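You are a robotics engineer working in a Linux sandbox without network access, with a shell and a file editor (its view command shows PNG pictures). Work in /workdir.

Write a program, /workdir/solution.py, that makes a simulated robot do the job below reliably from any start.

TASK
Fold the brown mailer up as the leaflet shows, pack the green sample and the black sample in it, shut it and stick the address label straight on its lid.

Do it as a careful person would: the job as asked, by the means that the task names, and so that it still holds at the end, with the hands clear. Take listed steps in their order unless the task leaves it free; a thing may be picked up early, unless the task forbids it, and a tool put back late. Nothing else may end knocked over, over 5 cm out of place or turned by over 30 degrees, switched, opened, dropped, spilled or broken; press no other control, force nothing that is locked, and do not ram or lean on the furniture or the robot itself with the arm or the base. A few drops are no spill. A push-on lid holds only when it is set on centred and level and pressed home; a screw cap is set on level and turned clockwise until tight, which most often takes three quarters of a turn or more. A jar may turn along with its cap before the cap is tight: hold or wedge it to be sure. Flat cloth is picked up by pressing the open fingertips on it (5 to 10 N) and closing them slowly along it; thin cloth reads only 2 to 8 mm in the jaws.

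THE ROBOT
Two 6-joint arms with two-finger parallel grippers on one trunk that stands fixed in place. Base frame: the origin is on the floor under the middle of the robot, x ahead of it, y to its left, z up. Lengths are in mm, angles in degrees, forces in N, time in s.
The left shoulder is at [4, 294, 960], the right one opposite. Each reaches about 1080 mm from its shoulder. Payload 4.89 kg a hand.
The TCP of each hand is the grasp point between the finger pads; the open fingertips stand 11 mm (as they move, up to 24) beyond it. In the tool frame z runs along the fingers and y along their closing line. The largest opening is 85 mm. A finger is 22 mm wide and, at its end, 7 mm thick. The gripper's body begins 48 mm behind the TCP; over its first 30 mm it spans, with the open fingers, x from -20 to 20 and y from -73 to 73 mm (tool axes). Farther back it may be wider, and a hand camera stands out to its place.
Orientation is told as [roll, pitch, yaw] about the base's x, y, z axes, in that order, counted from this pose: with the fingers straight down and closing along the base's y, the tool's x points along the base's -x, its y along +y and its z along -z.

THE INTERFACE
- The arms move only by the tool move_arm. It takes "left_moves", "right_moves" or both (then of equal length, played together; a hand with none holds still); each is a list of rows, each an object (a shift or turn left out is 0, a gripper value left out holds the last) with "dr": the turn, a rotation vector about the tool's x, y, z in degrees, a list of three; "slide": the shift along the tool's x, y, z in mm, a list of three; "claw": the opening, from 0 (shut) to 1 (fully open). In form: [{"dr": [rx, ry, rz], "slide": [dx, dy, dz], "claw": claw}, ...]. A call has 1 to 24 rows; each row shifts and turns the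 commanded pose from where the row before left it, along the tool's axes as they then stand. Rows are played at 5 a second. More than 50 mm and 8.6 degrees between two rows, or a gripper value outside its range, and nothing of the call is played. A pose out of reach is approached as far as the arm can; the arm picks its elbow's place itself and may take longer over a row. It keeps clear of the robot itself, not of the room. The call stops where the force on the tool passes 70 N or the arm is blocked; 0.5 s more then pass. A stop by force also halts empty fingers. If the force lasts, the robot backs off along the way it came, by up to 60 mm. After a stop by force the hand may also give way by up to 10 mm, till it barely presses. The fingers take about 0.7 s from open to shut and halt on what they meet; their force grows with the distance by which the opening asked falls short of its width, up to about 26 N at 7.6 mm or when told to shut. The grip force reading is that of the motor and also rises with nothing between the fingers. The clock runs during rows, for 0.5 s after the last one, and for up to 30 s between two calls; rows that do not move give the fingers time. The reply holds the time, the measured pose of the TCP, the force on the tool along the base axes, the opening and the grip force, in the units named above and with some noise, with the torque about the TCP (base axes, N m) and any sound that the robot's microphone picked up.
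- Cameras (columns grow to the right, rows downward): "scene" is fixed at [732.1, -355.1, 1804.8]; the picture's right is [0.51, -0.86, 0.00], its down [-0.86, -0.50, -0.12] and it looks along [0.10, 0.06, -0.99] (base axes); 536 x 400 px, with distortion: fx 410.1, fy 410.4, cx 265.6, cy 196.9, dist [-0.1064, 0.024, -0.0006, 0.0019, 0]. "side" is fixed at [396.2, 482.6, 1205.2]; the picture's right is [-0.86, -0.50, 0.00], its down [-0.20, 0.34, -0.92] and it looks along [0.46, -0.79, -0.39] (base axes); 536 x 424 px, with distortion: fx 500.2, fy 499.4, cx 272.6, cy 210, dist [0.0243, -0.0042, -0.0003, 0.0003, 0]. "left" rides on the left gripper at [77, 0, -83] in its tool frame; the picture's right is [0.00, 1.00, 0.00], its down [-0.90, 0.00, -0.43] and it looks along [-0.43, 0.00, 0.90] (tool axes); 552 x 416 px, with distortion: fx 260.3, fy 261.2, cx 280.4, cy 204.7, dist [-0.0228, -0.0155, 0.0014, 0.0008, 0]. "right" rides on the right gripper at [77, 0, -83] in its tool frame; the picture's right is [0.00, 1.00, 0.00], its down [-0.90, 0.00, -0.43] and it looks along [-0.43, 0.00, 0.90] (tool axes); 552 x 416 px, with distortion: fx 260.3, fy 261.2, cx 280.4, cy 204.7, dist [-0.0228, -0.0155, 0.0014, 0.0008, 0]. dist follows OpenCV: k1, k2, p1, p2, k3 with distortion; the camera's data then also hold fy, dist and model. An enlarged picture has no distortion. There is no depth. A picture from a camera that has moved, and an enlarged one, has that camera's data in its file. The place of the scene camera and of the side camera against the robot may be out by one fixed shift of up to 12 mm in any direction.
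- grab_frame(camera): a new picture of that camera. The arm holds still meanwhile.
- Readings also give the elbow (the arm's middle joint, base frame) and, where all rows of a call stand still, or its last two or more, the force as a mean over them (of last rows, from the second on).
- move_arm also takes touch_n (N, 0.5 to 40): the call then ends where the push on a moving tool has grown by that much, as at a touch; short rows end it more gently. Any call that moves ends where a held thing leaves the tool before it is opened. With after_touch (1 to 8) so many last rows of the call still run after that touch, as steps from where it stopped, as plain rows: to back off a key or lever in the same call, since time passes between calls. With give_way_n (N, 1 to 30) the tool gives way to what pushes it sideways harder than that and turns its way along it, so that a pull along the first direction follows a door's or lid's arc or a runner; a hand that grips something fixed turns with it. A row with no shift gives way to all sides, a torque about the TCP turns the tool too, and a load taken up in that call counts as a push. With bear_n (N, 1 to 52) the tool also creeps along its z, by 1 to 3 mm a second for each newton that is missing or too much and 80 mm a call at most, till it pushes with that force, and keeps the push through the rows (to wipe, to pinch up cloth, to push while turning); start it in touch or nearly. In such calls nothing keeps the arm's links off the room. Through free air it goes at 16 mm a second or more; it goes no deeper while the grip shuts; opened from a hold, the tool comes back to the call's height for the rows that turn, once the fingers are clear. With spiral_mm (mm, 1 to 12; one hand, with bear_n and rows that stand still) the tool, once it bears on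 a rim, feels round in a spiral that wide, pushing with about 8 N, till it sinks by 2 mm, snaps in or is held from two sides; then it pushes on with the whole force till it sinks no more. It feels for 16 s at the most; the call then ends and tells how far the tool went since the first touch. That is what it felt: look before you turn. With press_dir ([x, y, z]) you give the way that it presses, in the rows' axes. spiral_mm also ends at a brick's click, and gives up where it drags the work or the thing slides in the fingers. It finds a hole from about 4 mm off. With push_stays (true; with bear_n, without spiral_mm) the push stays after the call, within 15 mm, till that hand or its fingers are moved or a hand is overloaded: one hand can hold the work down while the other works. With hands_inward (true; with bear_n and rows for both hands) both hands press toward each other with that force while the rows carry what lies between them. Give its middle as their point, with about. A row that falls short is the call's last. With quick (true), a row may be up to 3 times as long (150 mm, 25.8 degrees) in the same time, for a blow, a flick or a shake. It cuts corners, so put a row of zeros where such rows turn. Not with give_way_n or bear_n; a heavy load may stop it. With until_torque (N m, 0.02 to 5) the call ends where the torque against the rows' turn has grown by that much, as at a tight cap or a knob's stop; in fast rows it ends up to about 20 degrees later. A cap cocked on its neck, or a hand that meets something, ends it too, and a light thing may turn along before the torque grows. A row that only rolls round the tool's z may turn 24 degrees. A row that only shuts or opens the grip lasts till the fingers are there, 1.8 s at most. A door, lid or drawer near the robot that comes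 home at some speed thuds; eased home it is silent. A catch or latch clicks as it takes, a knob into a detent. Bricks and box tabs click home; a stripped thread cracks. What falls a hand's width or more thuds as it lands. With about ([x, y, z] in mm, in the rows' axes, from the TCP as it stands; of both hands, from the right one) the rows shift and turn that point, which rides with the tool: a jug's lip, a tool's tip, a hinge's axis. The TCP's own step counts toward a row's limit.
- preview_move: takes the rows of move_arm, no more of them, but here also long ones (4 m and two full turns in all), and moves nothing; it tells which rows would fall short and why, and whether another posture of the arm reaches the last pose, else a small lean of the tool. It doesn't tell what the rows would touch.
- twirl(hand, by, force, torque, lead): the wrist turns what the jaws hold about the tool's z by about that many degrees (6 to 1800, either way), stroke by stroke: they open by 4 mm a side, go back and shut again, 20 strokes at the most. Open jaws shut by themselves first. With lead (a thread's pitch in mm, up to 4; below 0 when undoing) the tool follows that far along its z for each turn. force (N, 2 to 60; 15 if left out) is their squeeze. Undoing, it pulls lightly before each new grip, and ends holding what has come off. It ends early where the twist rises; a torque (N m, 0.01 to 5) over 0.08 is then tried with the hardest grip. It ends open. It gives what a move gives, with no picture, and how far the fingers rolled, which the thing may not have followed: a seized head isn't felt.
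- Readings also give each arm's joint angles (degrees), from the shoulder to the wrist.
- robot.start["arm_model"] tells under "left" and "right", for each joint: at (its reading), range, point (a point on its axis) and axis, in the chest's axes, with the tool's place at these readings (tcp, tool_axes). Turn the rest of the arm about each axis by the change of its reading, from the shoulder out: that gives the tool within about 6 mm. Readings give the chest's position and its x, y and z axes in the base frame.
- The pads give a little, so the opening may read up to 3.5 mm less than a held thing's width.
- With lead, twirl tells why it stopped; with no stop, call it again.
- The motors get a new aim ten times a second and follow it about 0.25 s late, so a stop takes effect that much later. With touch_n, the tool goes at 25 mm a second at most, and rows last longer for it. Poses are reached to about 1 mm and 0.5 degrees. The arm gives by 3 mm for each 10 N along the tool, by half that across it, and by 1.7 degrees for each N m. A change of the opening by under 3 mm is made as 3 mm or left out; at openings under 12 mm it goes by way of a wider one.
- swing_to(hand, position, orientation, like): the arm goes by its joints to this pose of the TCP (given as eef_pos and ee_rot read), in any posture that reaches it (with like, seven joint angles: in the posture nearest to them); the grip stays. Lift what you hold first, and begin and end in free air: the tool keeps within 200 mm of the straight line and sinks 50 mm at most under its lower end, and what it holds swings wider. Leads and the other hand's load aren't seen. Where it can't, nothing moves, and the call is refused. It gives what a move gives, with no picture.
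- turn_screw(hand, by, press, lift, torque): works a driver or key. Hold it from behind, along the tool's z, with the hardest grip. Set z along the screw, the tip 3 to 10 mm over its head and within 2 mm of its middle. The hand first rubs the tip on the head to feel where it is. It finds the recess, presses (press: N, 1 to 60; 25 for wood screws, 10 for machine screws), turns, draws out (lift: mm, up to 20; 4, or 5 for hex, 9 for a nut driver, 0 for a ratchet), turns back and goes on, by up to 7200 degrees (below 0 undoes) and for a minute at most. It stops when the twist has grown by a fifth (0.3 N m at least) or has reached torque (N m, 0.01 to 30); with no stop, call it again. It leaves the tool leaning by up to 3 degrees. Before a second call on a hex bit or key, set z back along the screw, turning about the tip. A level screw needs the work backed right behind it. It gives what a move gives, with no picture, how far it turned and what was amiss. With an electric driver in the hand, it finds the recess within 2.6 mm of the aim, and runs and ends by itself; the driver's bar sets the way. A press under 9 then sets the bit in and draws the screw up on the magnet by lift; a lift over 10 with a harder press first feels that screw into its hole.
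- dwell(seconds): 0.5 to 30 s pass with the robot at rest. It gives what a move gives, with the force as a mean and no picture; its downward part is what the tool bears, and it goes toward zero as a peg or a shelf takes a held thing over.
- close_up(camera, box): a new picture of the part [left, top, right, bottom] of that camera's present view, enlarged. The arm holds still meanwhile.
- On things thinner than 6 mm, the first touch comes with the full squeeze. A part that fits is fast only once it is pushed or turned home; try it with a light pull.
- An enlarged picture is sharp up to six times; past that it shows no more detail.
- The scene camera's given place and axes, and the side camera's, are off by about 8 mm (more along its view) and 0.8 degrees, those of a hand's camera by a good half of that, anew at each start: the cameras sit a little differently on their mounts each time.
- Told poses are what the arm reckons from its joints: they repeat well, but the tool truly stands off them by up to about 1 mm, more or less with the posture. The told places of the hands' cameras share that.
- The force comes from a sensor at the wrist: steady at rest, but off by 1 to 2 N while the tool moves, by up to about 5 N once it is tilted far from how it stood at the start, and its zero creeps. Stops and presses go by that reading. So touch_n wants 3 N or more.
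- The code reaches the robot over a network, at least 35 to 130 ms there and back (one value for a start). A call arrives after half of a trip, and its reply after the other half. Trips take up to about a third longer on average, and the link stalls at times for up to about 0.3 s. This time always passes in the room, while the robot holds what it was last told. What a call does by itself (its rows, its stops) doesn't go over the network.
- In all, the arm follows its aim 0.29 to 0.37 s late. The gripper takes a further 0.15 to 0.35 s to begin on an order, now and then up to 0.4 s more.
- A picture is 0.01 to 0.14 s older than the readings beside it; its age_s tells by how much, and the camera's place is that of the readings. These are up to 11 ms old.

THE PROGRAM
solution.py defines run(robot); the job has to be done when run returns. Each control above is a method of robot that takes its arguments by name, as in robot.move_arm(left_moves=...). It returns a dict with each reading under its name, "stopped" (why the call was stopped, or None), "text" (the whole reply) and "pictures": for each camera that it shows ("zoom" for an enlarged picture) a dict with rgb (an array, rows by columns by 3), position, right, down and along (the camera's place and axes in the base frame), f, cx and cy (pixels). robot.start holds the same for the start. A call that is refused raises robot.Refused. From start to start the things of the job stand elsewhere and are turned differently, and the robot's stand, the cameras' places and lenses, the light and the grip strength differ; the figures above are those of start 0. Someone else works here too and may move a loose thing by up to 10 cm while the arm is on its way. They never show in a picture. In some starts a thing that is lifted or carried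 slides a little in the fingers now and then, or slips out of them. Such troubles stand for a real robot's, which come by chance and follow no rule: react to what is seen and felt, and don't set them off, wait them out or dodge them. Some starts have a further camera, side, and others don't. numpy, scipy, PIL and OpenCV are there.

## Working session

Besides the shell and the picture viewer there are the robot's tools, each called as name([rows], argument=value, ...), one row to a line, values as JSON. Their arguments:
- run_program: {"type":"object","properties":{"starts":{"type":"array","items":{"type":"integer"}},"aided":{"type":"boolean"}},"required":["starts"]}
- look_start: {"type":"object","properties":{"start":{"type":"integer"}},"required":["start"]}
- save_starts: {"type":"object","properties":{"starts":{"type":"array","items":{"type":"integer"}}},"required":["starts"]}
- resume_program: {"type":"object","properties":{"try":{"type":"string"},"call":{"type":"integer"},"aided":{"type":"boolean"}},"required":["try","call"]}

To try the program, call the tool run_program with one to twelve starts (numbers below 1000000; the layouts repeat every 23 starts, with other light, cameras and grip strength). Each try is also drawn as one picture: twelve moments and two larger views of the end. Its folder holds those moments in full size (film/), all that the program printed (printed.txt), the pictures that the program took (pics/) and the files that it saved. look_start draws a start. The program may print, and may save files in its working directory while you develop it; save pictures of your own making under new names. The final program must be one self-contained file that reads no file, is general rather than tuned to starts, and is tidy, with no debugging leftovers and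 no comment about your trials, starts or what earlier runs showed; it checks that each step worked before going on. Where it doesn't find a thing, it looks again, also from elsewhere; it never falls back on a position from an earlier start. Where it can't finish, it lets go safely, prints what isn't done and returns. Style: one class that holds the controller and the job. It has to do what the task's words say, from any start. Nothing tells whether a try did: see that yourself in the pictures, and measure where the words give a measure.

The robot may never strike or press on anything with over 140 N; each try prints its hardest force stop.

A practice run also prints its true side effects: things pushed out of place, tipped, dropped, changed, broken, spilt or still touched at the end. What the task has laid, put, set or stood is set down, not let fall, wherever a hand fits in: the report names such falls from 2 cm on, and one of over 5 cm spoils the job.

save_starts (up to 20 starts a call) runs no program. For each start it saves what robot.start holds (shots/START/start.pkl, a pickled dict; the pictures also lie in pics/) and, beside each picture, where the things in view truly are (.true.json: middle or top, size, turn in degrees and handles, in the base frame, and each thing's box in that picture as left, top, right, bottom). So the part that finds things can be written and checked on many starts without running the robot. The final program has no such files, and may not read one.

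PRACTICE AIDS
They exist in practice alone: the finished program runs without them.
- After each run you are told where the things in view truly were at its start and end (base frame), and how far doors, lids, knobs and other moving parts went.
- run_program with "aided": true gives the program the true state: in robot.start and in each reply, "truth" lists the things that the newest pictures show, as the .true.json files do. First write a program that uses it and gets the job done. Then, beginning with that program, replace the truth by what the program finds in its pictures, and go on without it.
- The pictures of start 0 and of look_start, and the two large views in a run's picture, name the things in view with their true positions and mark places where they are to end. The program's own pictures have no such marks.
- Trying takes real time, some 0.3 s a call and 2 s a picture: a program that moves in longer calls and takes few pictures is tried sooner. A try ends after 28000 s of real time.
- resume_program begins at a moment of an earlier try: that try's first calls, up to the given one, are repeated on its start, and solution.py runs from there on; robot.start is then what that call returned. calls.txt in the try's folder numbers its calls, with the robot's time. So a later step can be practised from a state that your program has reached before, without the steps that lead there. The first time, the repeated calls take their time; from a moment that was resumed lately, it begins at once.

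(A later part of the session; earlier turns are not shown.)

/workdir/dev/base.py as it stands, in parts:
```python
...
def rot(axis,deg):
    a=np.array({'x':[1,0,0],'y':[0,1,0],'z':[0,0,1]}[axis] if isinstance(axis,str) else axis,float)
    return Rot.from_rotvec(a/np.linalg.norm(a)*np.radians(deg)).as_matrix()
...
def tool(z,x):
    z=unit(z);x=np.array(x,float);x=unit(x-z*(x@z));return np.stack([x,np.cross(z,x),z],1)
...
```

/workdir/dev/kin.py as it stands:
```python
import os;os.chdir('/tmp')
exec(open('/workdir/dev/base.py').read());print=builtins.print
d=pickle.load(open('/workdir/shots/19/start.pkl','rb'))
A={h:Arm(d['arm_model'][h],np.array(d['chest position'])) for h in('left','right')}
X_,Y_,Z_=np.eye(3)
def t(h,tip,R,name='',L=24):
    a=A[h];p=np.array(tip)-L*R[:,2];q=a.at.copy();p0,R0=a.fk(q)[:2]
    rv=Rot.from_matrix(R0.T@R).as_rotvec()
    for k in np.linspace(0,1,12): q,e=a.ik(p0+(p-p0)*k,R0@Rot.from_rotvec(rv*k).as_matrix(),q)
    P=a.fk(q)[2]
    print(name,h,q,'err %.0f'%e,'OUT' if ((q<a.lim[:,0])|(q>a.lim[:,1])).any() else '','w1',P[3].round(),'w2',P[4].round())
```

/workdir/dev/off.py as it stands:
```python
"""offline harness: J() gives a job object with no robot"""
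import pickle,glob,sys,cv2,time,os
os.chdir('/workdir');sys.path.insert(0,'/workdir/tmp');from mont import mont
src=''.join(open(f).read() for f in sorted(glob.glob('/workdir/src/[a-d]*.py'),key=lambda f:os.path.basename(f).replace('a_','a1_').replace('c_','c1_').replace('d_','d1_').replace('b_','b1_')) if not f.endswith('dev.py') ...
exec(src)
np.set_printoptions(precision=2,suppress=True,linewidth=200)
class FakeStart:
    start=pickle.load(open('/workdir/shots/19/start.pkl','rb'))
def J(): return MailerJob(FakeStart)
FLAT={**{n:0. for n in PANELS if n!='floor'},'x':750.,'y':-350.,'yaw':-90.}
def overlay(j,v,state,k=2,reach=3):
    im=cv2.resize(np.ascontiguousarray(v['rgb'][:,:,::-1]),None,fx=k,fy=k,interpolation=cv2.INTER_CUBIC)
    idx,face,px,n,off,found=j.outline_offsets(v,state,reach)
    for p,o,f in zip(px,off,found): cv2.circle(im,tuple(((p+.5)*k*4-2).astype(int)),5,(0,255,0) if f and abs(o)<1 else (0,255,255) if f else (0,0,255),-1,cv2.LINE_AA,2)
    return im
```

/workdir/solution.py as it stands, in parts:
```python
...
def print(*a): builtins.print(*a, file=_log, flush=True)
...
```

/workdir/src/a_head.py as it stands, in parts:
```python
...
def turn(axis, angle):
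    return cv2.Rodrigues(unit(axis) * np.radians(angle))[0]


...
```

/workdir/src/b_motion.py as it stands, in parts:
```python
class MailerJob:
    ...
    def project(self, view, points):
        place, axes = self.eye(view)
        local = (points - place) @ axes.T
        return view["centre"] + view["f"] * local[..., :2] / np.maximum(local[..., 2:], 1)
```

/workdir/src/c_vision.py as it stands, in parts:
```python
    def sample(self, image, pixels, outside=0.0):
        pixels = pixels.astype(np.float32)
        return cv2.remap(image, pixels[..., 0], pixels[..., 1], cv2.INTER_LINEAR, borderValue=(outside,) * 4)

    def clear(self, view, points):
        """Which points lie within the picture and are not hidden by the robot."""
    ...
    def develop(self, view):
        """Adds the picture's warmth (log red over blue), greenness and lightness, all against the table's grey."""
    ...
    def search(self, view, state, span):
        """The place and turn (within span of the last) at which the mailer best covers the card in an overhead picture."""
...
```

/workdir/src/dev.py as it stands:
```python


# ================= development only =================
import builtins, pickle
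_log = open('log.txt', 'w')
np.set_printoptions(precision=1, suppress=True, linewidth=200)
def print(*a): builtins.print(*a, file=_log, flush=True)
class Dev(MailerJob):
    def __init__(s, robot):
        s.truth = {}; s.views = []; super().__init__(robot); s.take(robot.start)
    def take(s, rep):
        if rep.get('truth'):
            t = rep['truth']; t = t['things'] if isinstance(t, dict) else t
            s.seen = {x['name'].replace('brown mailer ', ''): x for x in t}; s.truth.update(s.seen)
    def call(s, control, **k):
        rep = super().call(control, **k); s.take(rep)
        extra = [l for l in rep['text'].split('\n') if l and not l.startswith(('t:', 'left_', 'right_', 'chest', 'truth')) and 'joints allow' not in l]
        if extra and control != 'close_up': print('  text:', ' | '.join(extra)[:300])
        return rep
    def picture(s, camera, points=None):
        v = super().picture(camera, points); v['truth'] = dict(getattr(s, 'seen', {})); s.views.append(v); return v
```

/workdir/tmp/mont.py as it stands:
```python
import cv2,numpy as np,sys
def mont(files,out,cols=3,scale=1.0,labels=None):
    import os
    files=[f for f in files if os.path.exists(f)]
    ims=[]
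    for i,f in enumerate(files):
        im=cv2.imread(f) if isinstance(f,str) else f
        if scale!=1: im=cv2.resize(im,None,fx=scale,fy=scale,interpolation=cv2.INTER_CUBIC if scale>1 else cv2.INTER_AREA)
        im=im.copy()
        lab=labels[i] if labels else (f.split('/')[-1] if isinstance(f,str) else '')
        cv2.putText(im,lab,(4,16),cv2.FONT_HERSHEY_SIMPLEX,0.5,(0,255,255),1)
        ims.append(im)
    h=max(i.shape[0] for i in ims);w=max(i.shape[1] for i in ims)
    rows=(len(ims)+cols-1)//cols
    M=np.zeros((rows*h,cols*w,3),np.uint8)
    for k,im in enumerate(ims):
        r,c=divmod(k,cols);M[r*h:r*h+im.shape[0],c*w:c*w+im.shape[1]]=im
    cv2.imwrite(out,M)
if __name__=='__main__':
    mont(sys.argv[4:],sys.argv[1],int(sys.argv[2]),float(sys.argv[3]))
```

```bash
cd /workdir; for r in 019 021 024 027; do echo == $r; grep -v "^[0-9a-z(), ]* t [0-9]" runs/${r}_start19/log.txt | cut -c1-190 | sed 's/mailer //' | head -42; done
```

```text
== 019
     [666 -147 731 yaw -91 tilt 0] FW=86 LFE=-7 RFE=-7
     [667 -147 732 yaw -91 tilt 0] BW=77 FW=90 LFE=-7 RFE=-7
    slid [632 -150 732 yaw -90 tilt 0] BW=77 FW=90 LFE=-7 RFE=-7
     [632 -150 731 yaw -90 tilt 0] BW=77 FW=79 LFE=-7 RFE=157
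    free [632 -150 731 yaw -90 tilt 0] BW=77 FW=78 LFE=-7 RFE=88
     [632 -150 731 yaw -90 tilt 0] BW=76 FW=78 LFE=-7 RBE=152 RFE=88
    free [632 -150 731 yaw -90 tilt 0] BW=76 FW=78 LFE=-7 RBE=85 RFE=88
     [632 -150 731 yaw -90 tilt 0] BW=76 FW=78 LFE=155 RBE=85 RFE=88
    free [632 -150 731 yaw -90 tilt 0] BW=76 FW=78 LFE=88 RBE=85 RFE=88
     [632 -150 731 yaw -90 tilt 0] BW=77 FW=78 LBE=154 LFE=88 RBE=85 RFE=88
    free [632 -150 731 yaw -90 tilt 0] BW=75 FW=78 LBE=86 LFE=88 RBE=85 RFE=88
     [632 -150 731 yaw -90 tilt 0] BW=75 FW=78 LBE=86 LFE=88 LOW=49 RBE=85 RFE=88
     [632 -150 731 yaw -90 tilt 0] BW=75 FW=78 LBE=90 LFE=90 LOW=90 RBE=85 RFE=88
    free [632 -150 731 yaw -90 tilt 0] BW=75 FW=78 LBE=86 LFE=88 LOW=46 RBE=85 RFE=88
     [632 -150 731 yaw -90 tilt 0] BW=75 FW=78 LBE=86 LFE=88 LOW=45 RBE=85 RFE=88 ROW=46
     [632 -150 731 yaw -90 tilt 0] BW=75 FW=78 LBE=86 LFE=88 LOW=45 RBE=91 RFE=92 ROW=91
    free [632 -150 731 yaw -90 tilt 0] BW=75 FW=78 LBE=86 LFE=88 LOW=45 RBE=85 RFE=88 ROW=47
     [631 -149 731 yaw -90 tilt 0] BW=75 FW=90 LBE=86 LFE=88 LOW=45 RBE=85 RFE=88 ROW=46
    slid [670 -149 732 yaw -90 tilt 0] BW=75 FW=90 LBE=86 LFE=88 LOW=45 RBE=85 RFE=88 ROW=46
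    ready [670 -149 732 yaw -90 tilt 0] BW=75 FW=90 LBE=86 LFE=88 LOW=45 RBE=85 RFE=88
    a [670 -149 732 yaw -90 tilt 0] BW=75 FW=90 LBE=86 LFE=88 LOW=45 RBE=85 RFE=88 ROW=78
    b [670 -149 732 yaw -90 tilt 0] BW=75 FW=90 LBE=86 LFE=88 LOW=45 RBE=90 RFE=90 RIW=9 ROW=90 RWT=12
    c [670 -149 732 yaw -90 tilt 0] BW=75 FW=90 LBE=86 LFE=88 LOW=45 RBE=90 RFE=90 RIW=12 ROW=90 RWT=34
     [670 -149 732 yaw -90 tilt 0] BW=75 FW=90 LBE=86 LFE=88 LOW=45 RBE=90 RFE=90 RIW=12 ROW=90 RWT=49
     [670 -149 732 yaw -90 tilt 0] BW=75 FW=90 LBE=86 LFE=88 LOW=45 RBE=90 RFE=90 RIW=11 ROW=90 RWT=74
     [670 -149 731 yaw -90 tilt 0] BW=75 FW=90 LBE=86 LFE=88 LOW=45 RBE=90 RFE=90 RIW=10 ROW=90 RWT=98
     [670 -149 731 yaw -90 tilt 0] BW=75 FW=90 LBE=86 LFE=88 LOW=45 RBE=90 RFE=90 RIW=35 ROW=90 RWT=100
     [670 -149 731 yaw -90 tilt 0] BW=75 FW=90 LBE=86 LFE=88 LOW=45 RBE=90 RFE=90 RIW=59 ROW=90 RWT=99
     [670 -152 732 yaw -90 tilt 0] BW=75 FW=90 LBE=86 LFE=88 LOW=45 RBE=89 RFE=89 RIW=63 ROW=89 RWT=98
     [670 -151 731 yaw -90 tilt 0] BW=75 FW=90 LBE=86 LFE=88 LOW=45 RBE=89 RFE=89 RIW=64 ROW=89 RWT=97
     [670 -150 732 yaw -90 tilt 0] BW=75 FW=90 LBE=86 LFE=88 LOW=45 RBE=89 RFE=89 RIW=73 ROW=89 RWT=89
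     [670 -149 732 yaw -90 tilt 0] BW=75 FW=90 LBE=86 LFE=88 LOW=45 RBE=85 RFE=88 RIW=39 ROW=52
     [670 -149 731 yaw -90 tilt 0] BW=75 FW=86 LFE=88 RBE=85 RFE=88 RIW=39 ROW=52 RWT=57
== 021
     [670 -149 731 yaw -90 tilt 0] BW=75 FW=90 LFE=88 RBE=89 RFE=89 RIW=100 ROW=90 RWT=79
  text: heard: click
     [670 -149 731 yaw -90 tilt 0] BW=75 FW=90 LFE=88 RBE=89 RFE=89 RIW=99 ROW=90 RWT=80
     [670 -149 731 yaw -90 tilt 0] BW=75 FW=90 LFE=88 RBE=89 RFE=89 RIW=99 ROW=90 RWT=80
     [670 -149 731 yaw -90 tilt 0] BW=75 FW=90 LFE=88 RBE=89 RFE=89 RIW=97 ROW=90 RWT=82
     [670 -149 732 yaw -90 tilt 0] BW=75 FW=90 LFE=88 RBE=89 RFE=89 RIW=94 ROW=90 RWT=85
t: 287.6
left_eef_pos: [518.9, 199.6, 980.3]
left_ee_rot: [0.1, -0.1, 0.2]
left_ft_force: [0.2, -0.1, 0.7]
left_mean force: [0.15, -0.25, 0.56]
left_moment: [0.0, 0.02, 0.0]
left_opening: 29.9
left_grasp_force: 0.1
left_joint angles: [10.4, 4.6, 0.0, 109.8, 114.4, 90.1, 10.6]
left_elbow: [92.0, 407.2, 1384.1]
right_eef_pos: [665.0, -233.5, 816.3]
right_ee_rot: [10.2, -0.2, 0.0]
right_ft_force: [-3.3, -0.2, 15.7]
right_mean force: [-3.25, -0.24, 15.68]
right_moment: [0.03, 0.24, 0.04]
right_opening: 0.0
right_grasp_force: 20.1
right_joint angles: [0.9, 31.5, 0.0, 101.9, 133.7, 79.8, 0.9]
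right_elbow: [282.1, -409.0, 1323.1]
right joints allow a turn about the tool's z of: [170.0, -170.0]
chest position: [-0.3, 0.0, 960.0]
chest axes: [[1.0, 0.0, 0.0004], [0.0, 1.0, -0.0001], [-0.0004, 0.0001, 1.0]] ['stopped', 'text', 't', 'left_eef_pos', 'left_ee_rot', 'left_ft_force', 'left_mean force', 'left_moment', 'left
     [670 -149 731 yaw -90 tilt 0] BW=75 FW=90 LFE=88 RBE=89 RFE=89 RIW=94 ROW=90 RWT=85
     [670 -150 732 yaw -90 tilt 0] BW=75 FW=90 LBE=86 LFE=88 LOW=45 RBE=89 RFE=89 RIW=94 ROW=90 RWT=85
    ready [670 -150 732 yaw -90 tilt 0] BW=75 FW=90 LFE=88 RBE=89 RFE=89 RIW=94 ROW=90 RWT=85
    a [670 -150 732 yaw -90 tilt 0] FW=90 LBE=86 LFE=88 LOW=79 RFE=89 RIW=94 ROW=90 RWT=85
    b [670 -150 732 yaw -90 tilt 0] FW=90 LBE=90 LFE=90 LIW=9 LOW=90 LWT=12 RFE=89 RIW=94 ROW=90 RWT=85
    c [670 -150 732 yaw -90 tilt 0] FW=90 LBE=90 LFE=90 LIW=12 LOW=90 LWT=35 RFE=89 RIW=94 ROW=90 RWT=85
     [670 -150 732 yaw -90 tilt 0] FW=90 LBE=90 LFE=90 LIW=12 LOW=90 LWT=49 RFE=89 RIW=94 ROW=90 RWT=85
     [670 -150 732 yaw -90 tilt 0] FW=90 LBE=90 LFE=90 LIW=10 LOW=90 LWT=75 RFE=89 RIW=94 ROW=90 RWT=85
     [670 -150 732 yaw -90 tilt 0] BW=75 FW=90 LBE=90 LFE=90 LIW=13 LOW=90 LWT=100 RFE=89 RIW=94 ROW=90 RWT=85
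  text: stopped in row 5 (left hand): the held thing left the tool; the commanded pose is now the measured one
  stopped: stopped in row 5 (left hand): the held thing left the tool; the commanded pose is now the 
     [670 -150 732 yaw -90 tilt 0] BW=75 FW=90 LBE=90 LFE=90 LIW=38 LOW=90 LWT=100 RFE=89 RIW=94 ROW=90 RWT=85
     [670 -150 731 yaw -90 tilt 0] BW=75 FW=90 LBE=90 LFE=90 LIW=58 LOW=90 LWT=100 RFE=89 RIW=94 ROW=90 RWT=85
     [670 -150 731 yaw -90 tilt 0] BW=75 FW=90 LBE=89 LFE=89 LIW=108 LOW=90 LWT=70 RFE=89 RIW=94 ROW=90 RWT=85
== 024
     [671 -149 731 yaw -90 tilt 0] LIW=97 LOW=90 LWT=82 RBE=89 RFE=89 RIW=94 ROW=90 RWT=85
     [671 -149 731 yaw -90 tilt 0] BW=91 FW=90 LWT=82 RBE=89 RIW=94 ROW=90 RWT=85
     [671 -149 732 yaw -90 tilt 0] BW=90 FW=90 LWT=82 RBE=89 RIW=94 ROW=90 RWT=85
     [671 -149 732 yaw -90 tilt 0] BW=90 FW=90 LIW=97 LLW=166 LOW=90 LWT=82 RIW=94 RWT=85
    free [671 -149 732 yaw -90 tilt 0] BW=90 FW=90 LLW=95 LWT=82 RBE=89 RIW=94 ROW=90 RWT=85
    let go [671 -149 731 yaw -90 tilt 0] BW=90 FW=90 LIW=97 LLW=95 LOW=90 LWT=82 ROW=90 RWT=85
     [672 -149 731 yaw -90 tilt 0] BW=90 FW=90 LIW=97 LLW=95 LOW=90 LWT=82 RIW=94 RWT=85
     [672 -149 732 yaw -90 tilt 0] BW=90 FW=90 LIW=97 LLW=95 LOW=90 LWT=82 RIW=94 RWT=85
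     [672 -149 732 yaw -90 tilt 0] BW=90 FW=90 LLW=95 RBE=89 RFE=89 RIW=94 RLW=163 ROW=90 RWT=85
    free [672 -149 732 yaw -90 tilt 0] BW=90 FW=90 LIW=97 LLW=95 LOW=90 LWT=82 RIW=94 RLW=93 RWT=85
     [673 -150 739 yaw -90 tilt 10] BW=90 FW=90 LIW=97 LLW=95 LOW=90 LWT=82 L=6 RIW=94 RLW=93 RWT=85 TF=23
     [674 -149 743 yaw -90 tilt 16] BW=90 FW=90 LIW=97 LLW=95 LOW=90 LWT=82 L=7 RIW=94 RLW=93 RWT=85 TF=54
     [675 -149 746 yaw -90 tilt 20] BW=90 FW=90 LIW=97 LLW=95 LOW=90 LWT=82 L=8 RIW=94 RLW=93 RWT=85 TF=78
     [675 -149 745 yaw -90 tilt 19] BW=90 FW=91 LIW=97 LLW=95 LOW=90 LWT=82 L=6 RIW=94 RLW=93 RWT=85 TF=98
     [673 -150 737 yaw -90 tilt 7] BW=90 FW=91 LIW=97 LLW=95 LOW=90 LWT=82 RIW=94 RLW=93 RWT=85 TF=64
    creased [672 -150 731 yaw -90 tilt 0] BW=90 FW=91 LIW=97 LLW=95 LOW=90 LWT=82 RLW=93 ROW=90 RWT=85 TF=55
  text: left hand out of reach, approached as far as the arm can: row 11 (row 11: joint 3 at its end (1 is at the shoulder); short by 32.0 mm and 0.0 degrees)
SHORT t 486.9 l err [-59.    2.2  99.7] F [-0.8  0.4  0.8] o 85.3
[31.5, 67.0, 0.0, 7.3, 58.3, 79.9, -59.6]
== 027
     [672 -150 731 yaw -90 tilt 0] BW=90 FW=91 LFE=89 LIW=97 LLW=95 LOW=90 LWT=82 RLW=93 RWT=85 TF=55
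     [672 -150 731 yaw -90 tilt 0] BW=90 FW=91 LFE=90 LIW=97 LLW=95 LOW=90 LWT=82 RLW=93 RWT=85 TF=55
     [672 -150 731 yaw -90 tilt 0] BW=90 FW=91 LFE=90 LIW=97 LLW=95 LOW=90 LWT=82 RLW=93 RWT=85 TF=55
     [672 -150 731 yaw -90 tilt 0] BW=91 FW=91 LFE=90 LIW=97 LLW=95 LOW=90 LWT=82 L=37 RLW=93 RWT=85 TF=55
     [668 -151 731 yaw -93 tilt 0] BW=91 FW=91 LFE=90 LIW=97 LLW=95 LOW=90 LWT=82 L=36 RLW=93 RWT=85 TF=65
     [668 -151 731 yaw -93 tilt 0] BW=91 FW=91 LFE=90 LIW=97 LLW=95 LOW=90 LWT=82 L=35 RLW=93 RWT=85 TF=88
     [668 -151 731 yaw -93 tilt 0] BW=91 FW=91 LFE=90 LIW=97 LLW=95 LOW=90 LWT=82 L=36 RLW=93 RWT=85 TF=105
     [668 -151 731 yaw -93 tilt 0] BW=91 FW=91 LFE=90 LIW=97 LLW=95 LOW=90 LWT=82 L=34 RLW=93 RWT=85 TF=125
     [668 -151 731 yaw -93 tilt 0] BW=91 FW=91 LFE=90 LIW=97 LLW=95 LOW=90 LWT=82 L=39 RLW=93 RWT=85 TF=125
     [668 -151 731 yaw -93 tilt 0] BW=91 FW=91 LFE=90 LIW=97 LLW=95 LOW=90 LWT=82 L=45 RLW=93 RWT=85 TF=123
     [668 -151 731 yaw -93 tilt 0] BW=91 FW=91 LFE=90 LIW=97 LLW=95 LOW=90 LWT=82 L=55 RLW=93 RWT=85 TF=119
    opened [668 -151 731 yaw -93 tilt 0] BW=91 FW=90 LFE=90 LIW=97 LLW=95 LOW=90 LWT=82 L=57 RLW=93 RWT=85 TF=109
     [663 -153 731 yaw -96 tilt 0] BW=91 FW=89 LFE=90 LIW=97 LLW=95 LOW=90 LWT=82 L=61 RLW=93 RWT=85 TF=108
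     [663 -153 731 yaw -96 tilt 0] BW=91 FW=89 LFE=90 LIW=97 LLW=95 LOW=90 LWT=82 L=75 RLW=93 RWT=85 TF=102
     [663 -153 731 yaw -96 tilt 0] BW=91 FW=89 LFE=90 LIW=97 LLW=95 LOW=90 LWT=82 L=83 RLW=93 RWT=85 TF=96
     [663 -153 731 yaw -96 tilt 0] BW=91 FW=89 LFE=90 LIW=97 LLW=95 LOW=90 LWT=82 L=88 RLW=93 RWT=85 TF=91
     [663 -153 731 yaw -96 tilt 0] BW=91 FW=89 LFE=90 LIW=97 LLW=95 LOW=90 LWT=82 L=92 RLW=93 RWT=85 TF=88
    up [663 -153 731 yaw -96 tilt 0] BW=91 FW=89 LFE=90 LIW=97 LLW=95 LOW=90 LWT=82 L=92 RLW=93 RWT=85 TF=88
    shut [663 -153 731 yaw -96 tilt 0] LFE=89 LIW=97 LLW=95 LOW=90 LWT=82 L=92 RFE=89 RIW=94 RLW=93 ROW=90 RWT=85
```

```bash
cd /workdir; for d in runs/040* runs/039* runs/027* runs/024*; do echo $d $(stat -c '%y' $d/solution.py | cut -c12-19) $(stat -c '%y' $d/log.txt | cut -c12-19) $(stat -c '%y' $d/film.png | cut -c12-19) $(stat -c '%w' $d | cut -c12-19) "$(tail -1 $d/calls.txt | cut -c1-80)"; done; cat runs/040_start27/calls.txt | cut -c1-100 | head -20; cat runs/040_start27/printed.txt | head; python3 - <<'E'
import pickle
d=pickle.load(open('/workdir/shots/19/start.pkl','rb'))
print(d.keys()); print(d['arm_model']['right'])
E
```

```text
runs/040_start27 19:30:33 19:30:44 00:00:00 19:30:33 12 12.4 s move_arm
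runs/040_start33 19:30:32 19:30:43 00:00:00 19:30:32 12 13.4 s move_arm
runs/040_start36 19:30:32 19:30:44 00:00:00 19:30:32 12 13.4 s move_arm
runs/040_start41 19:30:34 19:30:45 00:00:00 19:30:34 12 12.9 s move_arm
runs/039_start19 19:19:34 19:21:34 00:00:00 19:19:34 343 616.3 s close_up
runs/027_start19 18:51:40 18:52:38 00:00:00 18:51:40 271 539.6 s close_up
runs/024_start19 18:41:38 18:43:49 00:00:00 18:41:38 243 487.2 s close_up
1 2.2 s move_arm
2 2.3 s close_up
3 2.4 s close_up
4 2.4 s close_up
5 2.5 s close_up
6 5.5 s move_arm
7 5.5 s close_up
8 7.8 s move_arm
9 7.8 s close_up
10 9.9 s move_arm
11 9.9 s close_up
12 12.4 s move_arm
dict_keys(['stopped', 'text', 't', 'left_eef_pos', 'left_ee_rot', 'left_ft_force', 'left_moment', 'left_opening', 'left_grasp_force', 'left_joint angles', 'left_elbow', 'right_eef_pos', 'right_ee_rot', 'right_ft_force', 'right_moment', 'right_opening', 'right_grasp_force', 'right_joint angles', 'right_elbow', 'chest position', 'chest axes', 'pictures', 'arm_model'])
{'at': [-19.41, -14.94, 0.0, 122.69, 107.81, 90.0, -19.37], 'range': [[-170.0, 170.0], [-95.0, 112.0], [0.0, 0.0], [2.0, 164.0], [-66.0, 273.0], [-170.0, 170.0], [-175.0, 175.0]], 'point': [[60.0, -420.0, 0.0], [105.9, -289.8, 0.0], [105.9, -289.8, 0.0], [-41.0, -377.0, 410.6], [311.1, -501.0, 291.2], [353.3, -381.3, 291.2], [447.7, -414.5, 191.3]], 'axis': [[0.0, 0.0, 1.0], [0.3323, 0.9432, 0.0], [0.0, 0.0, 0.0], [0.3323, 0.9432, 0.0], [-0.3323, -0.9432, 0.0], [-0.9432, 0.3323, -0.0011], [0.0011, -0.0004, -1.0]], 'slides': [False, False, False, False, False, False, False], 'tcp': [447.9, -414.6, 49.2], 'tool_axes': [[-1.0, 0.0006, -0.0011], [0.0006, 1.0, -0.0004], [0.0011, -0.0004, -1.0]]}
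```

```bash
cd /workdir; rm -f tmp/a.png; python3 tmp/mont.py tmp/a.png 3 0.8 runs/039_start19/h_a.png runs/039_start19/j_fin.png runs/039_start19/k.png runs/038_start19/f_over.png runs/038_start19/a_open.png runs/038_start19/d_35.png; ls runs/038_start19/pics | head -40
```

```text
324_scene.json
324_scene.png
328_right.json
328_right.png
329_side.json
329_side.png
330_zoom.json
330_zoom.png
332_right.json
332_right.png
333_zoom.json
333_zoom.png
335_right.json
335_right.png
336_zoom.json
336_zoom.png
338_right.json
338_right.png
339_zoom.json
339_zoom.png
341_right.json
341_right.png
342_zoom.json
342_zoom.png
346_right.json
346_right.png
347_scene.json
347_scene.png
348_zoom.json
348_zoom.png
350_right.json
350_right.png
352_right.json
352_right.png
354_right.json
354_right.png
355_zoom.json
355_zoom.png
```

View /workdir/tmp/a.png

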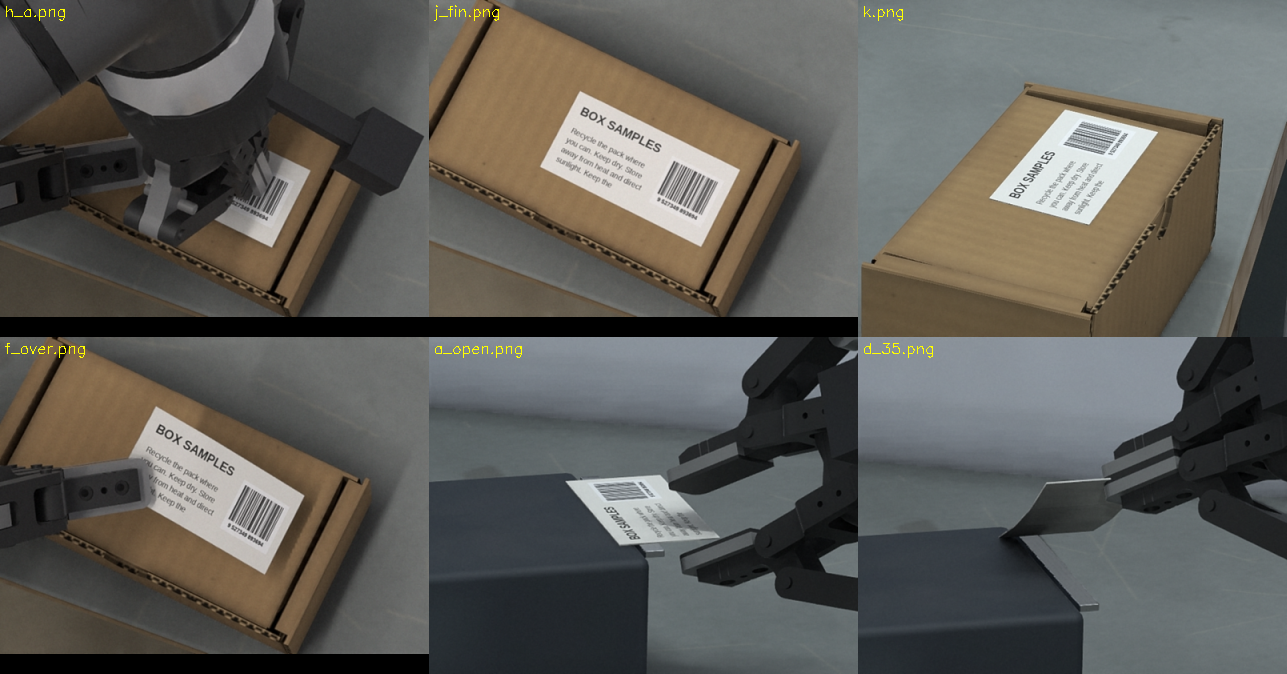

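```bash
cd /workdir; cat > dev/t3.py <<'E'
exec(open('/workdir/dev/off.py').read())
acc=0;n=0;k=3
us=np.arange(-20,220,1/k);vs=np.arange(240,-110,-1/k)
for d in sorted(glob.glob('runs/040*')):
    V=pickle.load(open(d+'/views.pkl','rb'))
    j=J();V=[j.develop(v) for v in V]
    s=j.search(V[0],FLAT,180);P={'x':20,'y':20,'yaw':5}
    s=j.fit([V[1]],s,P)
    for i in range(2): s=j.fit([V[1]]+V[4:],s,P,['scene','right'])
    for v in (V[1],V[4]):
      for sg in(1,-1):
        G=np.stack([*np.meshgrid(sg*us,vs),np.full((len(vs),len(us)),2.2)],-1)@turn(Z,s['yaw']).T+[s['x'],s['y'],j.table]
        w=j.clear(v,G)*1.;acc=acc+j.sample(v['warmth'],j.project(v,G))*w;n=n+w
A=acc/np.maximum(n,1)
im=cv2.cvtColor(np.clip(A*450+20,0,255).astype(np.uint8),cv2.COLOR_GRAY2BGR)
for name,(c,_) in RIMS.items():
    cv2.polylines(im,[np.round(np.c_[(c[:,0]+20)*k,(240-c[:,1])*k]*16).astype(np.int32)],True,(0,0,255),1,cv2.LINE_AA,4)
cv2.imwrite('tmp/a.png',im)
C=max(cv2.findContours((A>.25).astype(np.uint8),0,1)[0],key=len)
C=cv2.approxPolyDP(C,1.5,True)[:,0]
print([(round(x/k-20,1),round(240-y/k,1)) for x,y in C.tolist()])
E
rm -f tmp/a.png; python3 dev/t3.py
```

```text
[(-20.0, 235.0), (-20.0, -101.3), (-12.3, -101.0), (-5.7, -92.3), (-1.7, -90.7), (1.7, -90.7), (5.7, -92.3), (8.0, -94.7), (11.0, -100.0), (13.3, -101.3), (79.3, -101.0), (84.0, -99.0), (92.7, -98.3), (114.7, -85.3), (117.7, -82.0), (118.0, -51.0), (116.3, -46.3), (117.7, -44.0), (120.3, -43.3), (141.7, -43.0), (145.3, -39.7), (149.0, -38.7), (181.3, -37.7), (205.3, -35.7), (206.7, -34.3), (207.3, -31.3), (207.3, -12.0), (209.7, -6.7), (209.7, 7.0), (207.3, 11.7), (207.3, 28.7), (206.3, 35.0), (205.0, 36.0), (148.3, 38.7), (145.7, 39.3), (143.0, 42.3), (141.3, 43.0), (121.7, 43.3), (117.3, 44.3), (116.3, 45.7), (118.0, 51.0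), (118.0, 79.3), (117.0, 83.0), (114.0, 85.7), (96.0, 96.7), (91.3, 98.7), (83.7, 99.3), (80.3, 102.0), (80.3, 103.3), (82.0, 105.0), (90.0, 108.0), (95.3, 111.0), (104.3, 117.7), (113.0, 126.0), (121.7, 136.7), (122.7, 140.3), (122.7, 154.3), (122.0, 156.3), (119.7, 158.3), (76.7, 173.7), (74.3, 175.7), (73.0, 180.0), (68.7, 184.0), (68.0, 186.3), (68.3, 212.0), (67.3, 218.0), (63.3, 226.0), (60.7, 229.0), (56.3, 232.0), (52.3, 233.7), (45.0, 235.0)]
```

View /workdir/tmp/a.png

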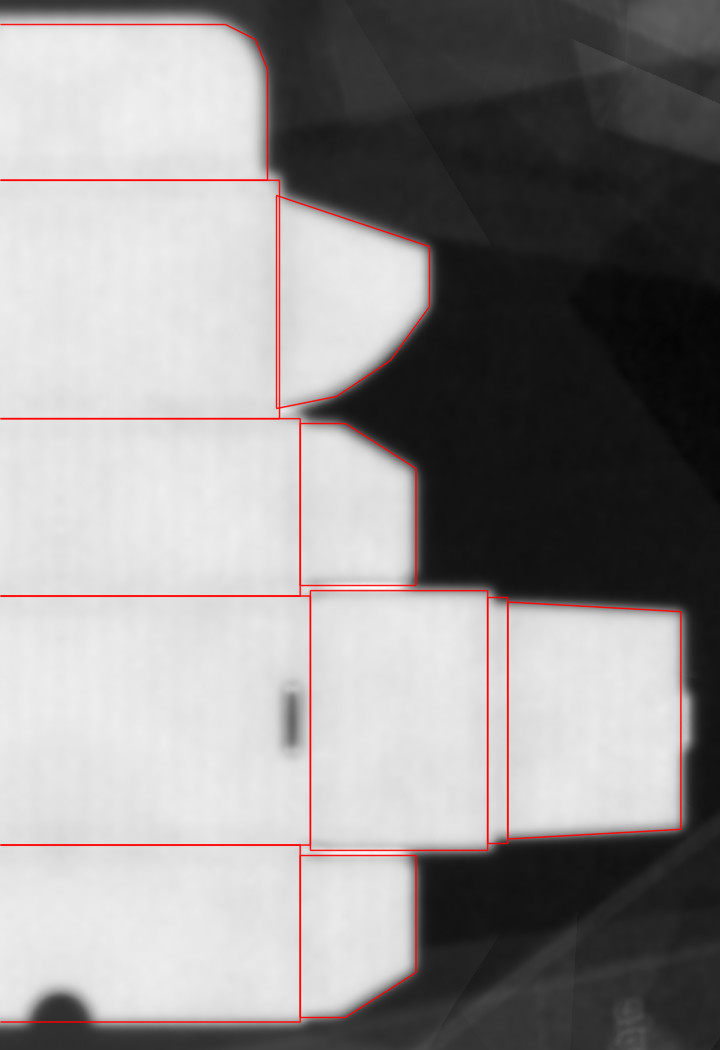

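```bash
cd /workdir; cat > dev/k5.py <<'E'
exec(open('/workdir/dev/kin.py').read())
M=rot('z',-90)
def lean(side,l,fw=0,x=-Y_): return tool(-side*X_*np.tan(np.radians(l))+Y_*np.tan(np.radians(fw))-Z_,x)
for edge in(580,670):
  o=np.array([edge+60,-150,730.])
  for side,h in((1,'right'),(-1,'left')):
    for l in (10,20):
      RH=lean(side,l,0,side*X_)
      for a in(60,88):
        Q=rot('x',a);t(h,o+M@(np.array([0,48,140])+Q@np.array([side*5,0,12])),M@Q@RH,'crease %d l%d a%d'%(edge,l,a))
E
python3 dev/k5.py
```

```text
crease 580 l10 a60 right [ 11.8  38.1 124.8 223.3  90.3 -84.1] err 0  w1 [ 428. -336.  920.] w2 [ 402. -211.  920.]
crease 580 l10 a88 right [ 12.9  60.2 116.6 264.9  92.9 -89.5] err 0  w1 [ 439. -326.  780.] w2 [ 411. -202.  780.]
crease 580 l20 a60 right [  5.6  38.6 126.3 225.8  74.9 -87.1] err 0  w1 [ 425. -377.  914.] w2 [ 413. -251.  914.]
crease 580 l20 a88 right [  6.1  60.2 118.3 266.6  76.1 -89.8] err 0  w1 [ 436. -373.  779.] w2 [ 423. -246.  779.]
crease 580 l10 a60 left [ 41.1  51.3  89.3 197.5 115.5 -68.6] err 0  w1 [493.  33. 923.] w2 [410. -63. 923.]
crease 580 l10 a88 left [ 43.4  69.4  77.9 235.  123.3 -88.3] err 0  w1 [498.  -4. 780.] w2 [411. -96. 780.]
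crease 580 l20 a60 left [ 37.3  50.5  93.6 205.2 102.8 -71.9] err 0  w1 [500.  76. 913.] w2 [423. -25. 913.]
crease 580 l20 a88 left [ 39.4  67.4  84.  239.4 109.4 -88.6] err 0  w1 [504.  46. 779.] w2 [423. -52. 779.]
crease 670 l10 a60 right [  9.8  42.8 111.1 214.4  88.5 -85.1] err 0  w1 [ 514. -335.  920.] w2 [ 492. -210.  920.]
crease 670 l10 a88 right [ 10.5  62.  103.5 253.6  90.5 -89.6] err 0  w1 [ 524. -327.  780.] w2 [ 501. -202.  780.]
crease 670 l20 a60 right [  4.6  43.2 112.2 216.1  74.  -87.6] err 0  w1 [ 513. -377.  914.] w2 [ 502. -250.  914.]
crease 670 l20 a88 right [  5.   61.9 104.7 254.6  75.  -89.8] err 0  w1 [ 524. -373.  779.] w2 [ 513. -246.  779.]
crease 670 l10 a60 left [ 36.3  57.   76.4 191.5 111.4 -71.5] err 0  w1 [573.  35. 922.] w2 [498. -68. 922.]
crease 670 l10 a88 left [ 38.1  74.2  64.9 226.9 118.1 -88.6] err 0  w1 [579.   4. 780.] w2 [501. -96. 780.]
crease 670 l20 a60 left [ 32.7  56.   80.6 198.2  98.7 -74.2] err 0  w1 [580.  79. 913.] w2 [511. -28. 913.]
crease 670 l20 a88 left [ 34.3  71.9  71.  231.  104.3 -88.8] err 0  w1 [585.  53. 779.] w2 [513. -52. 779.]
```

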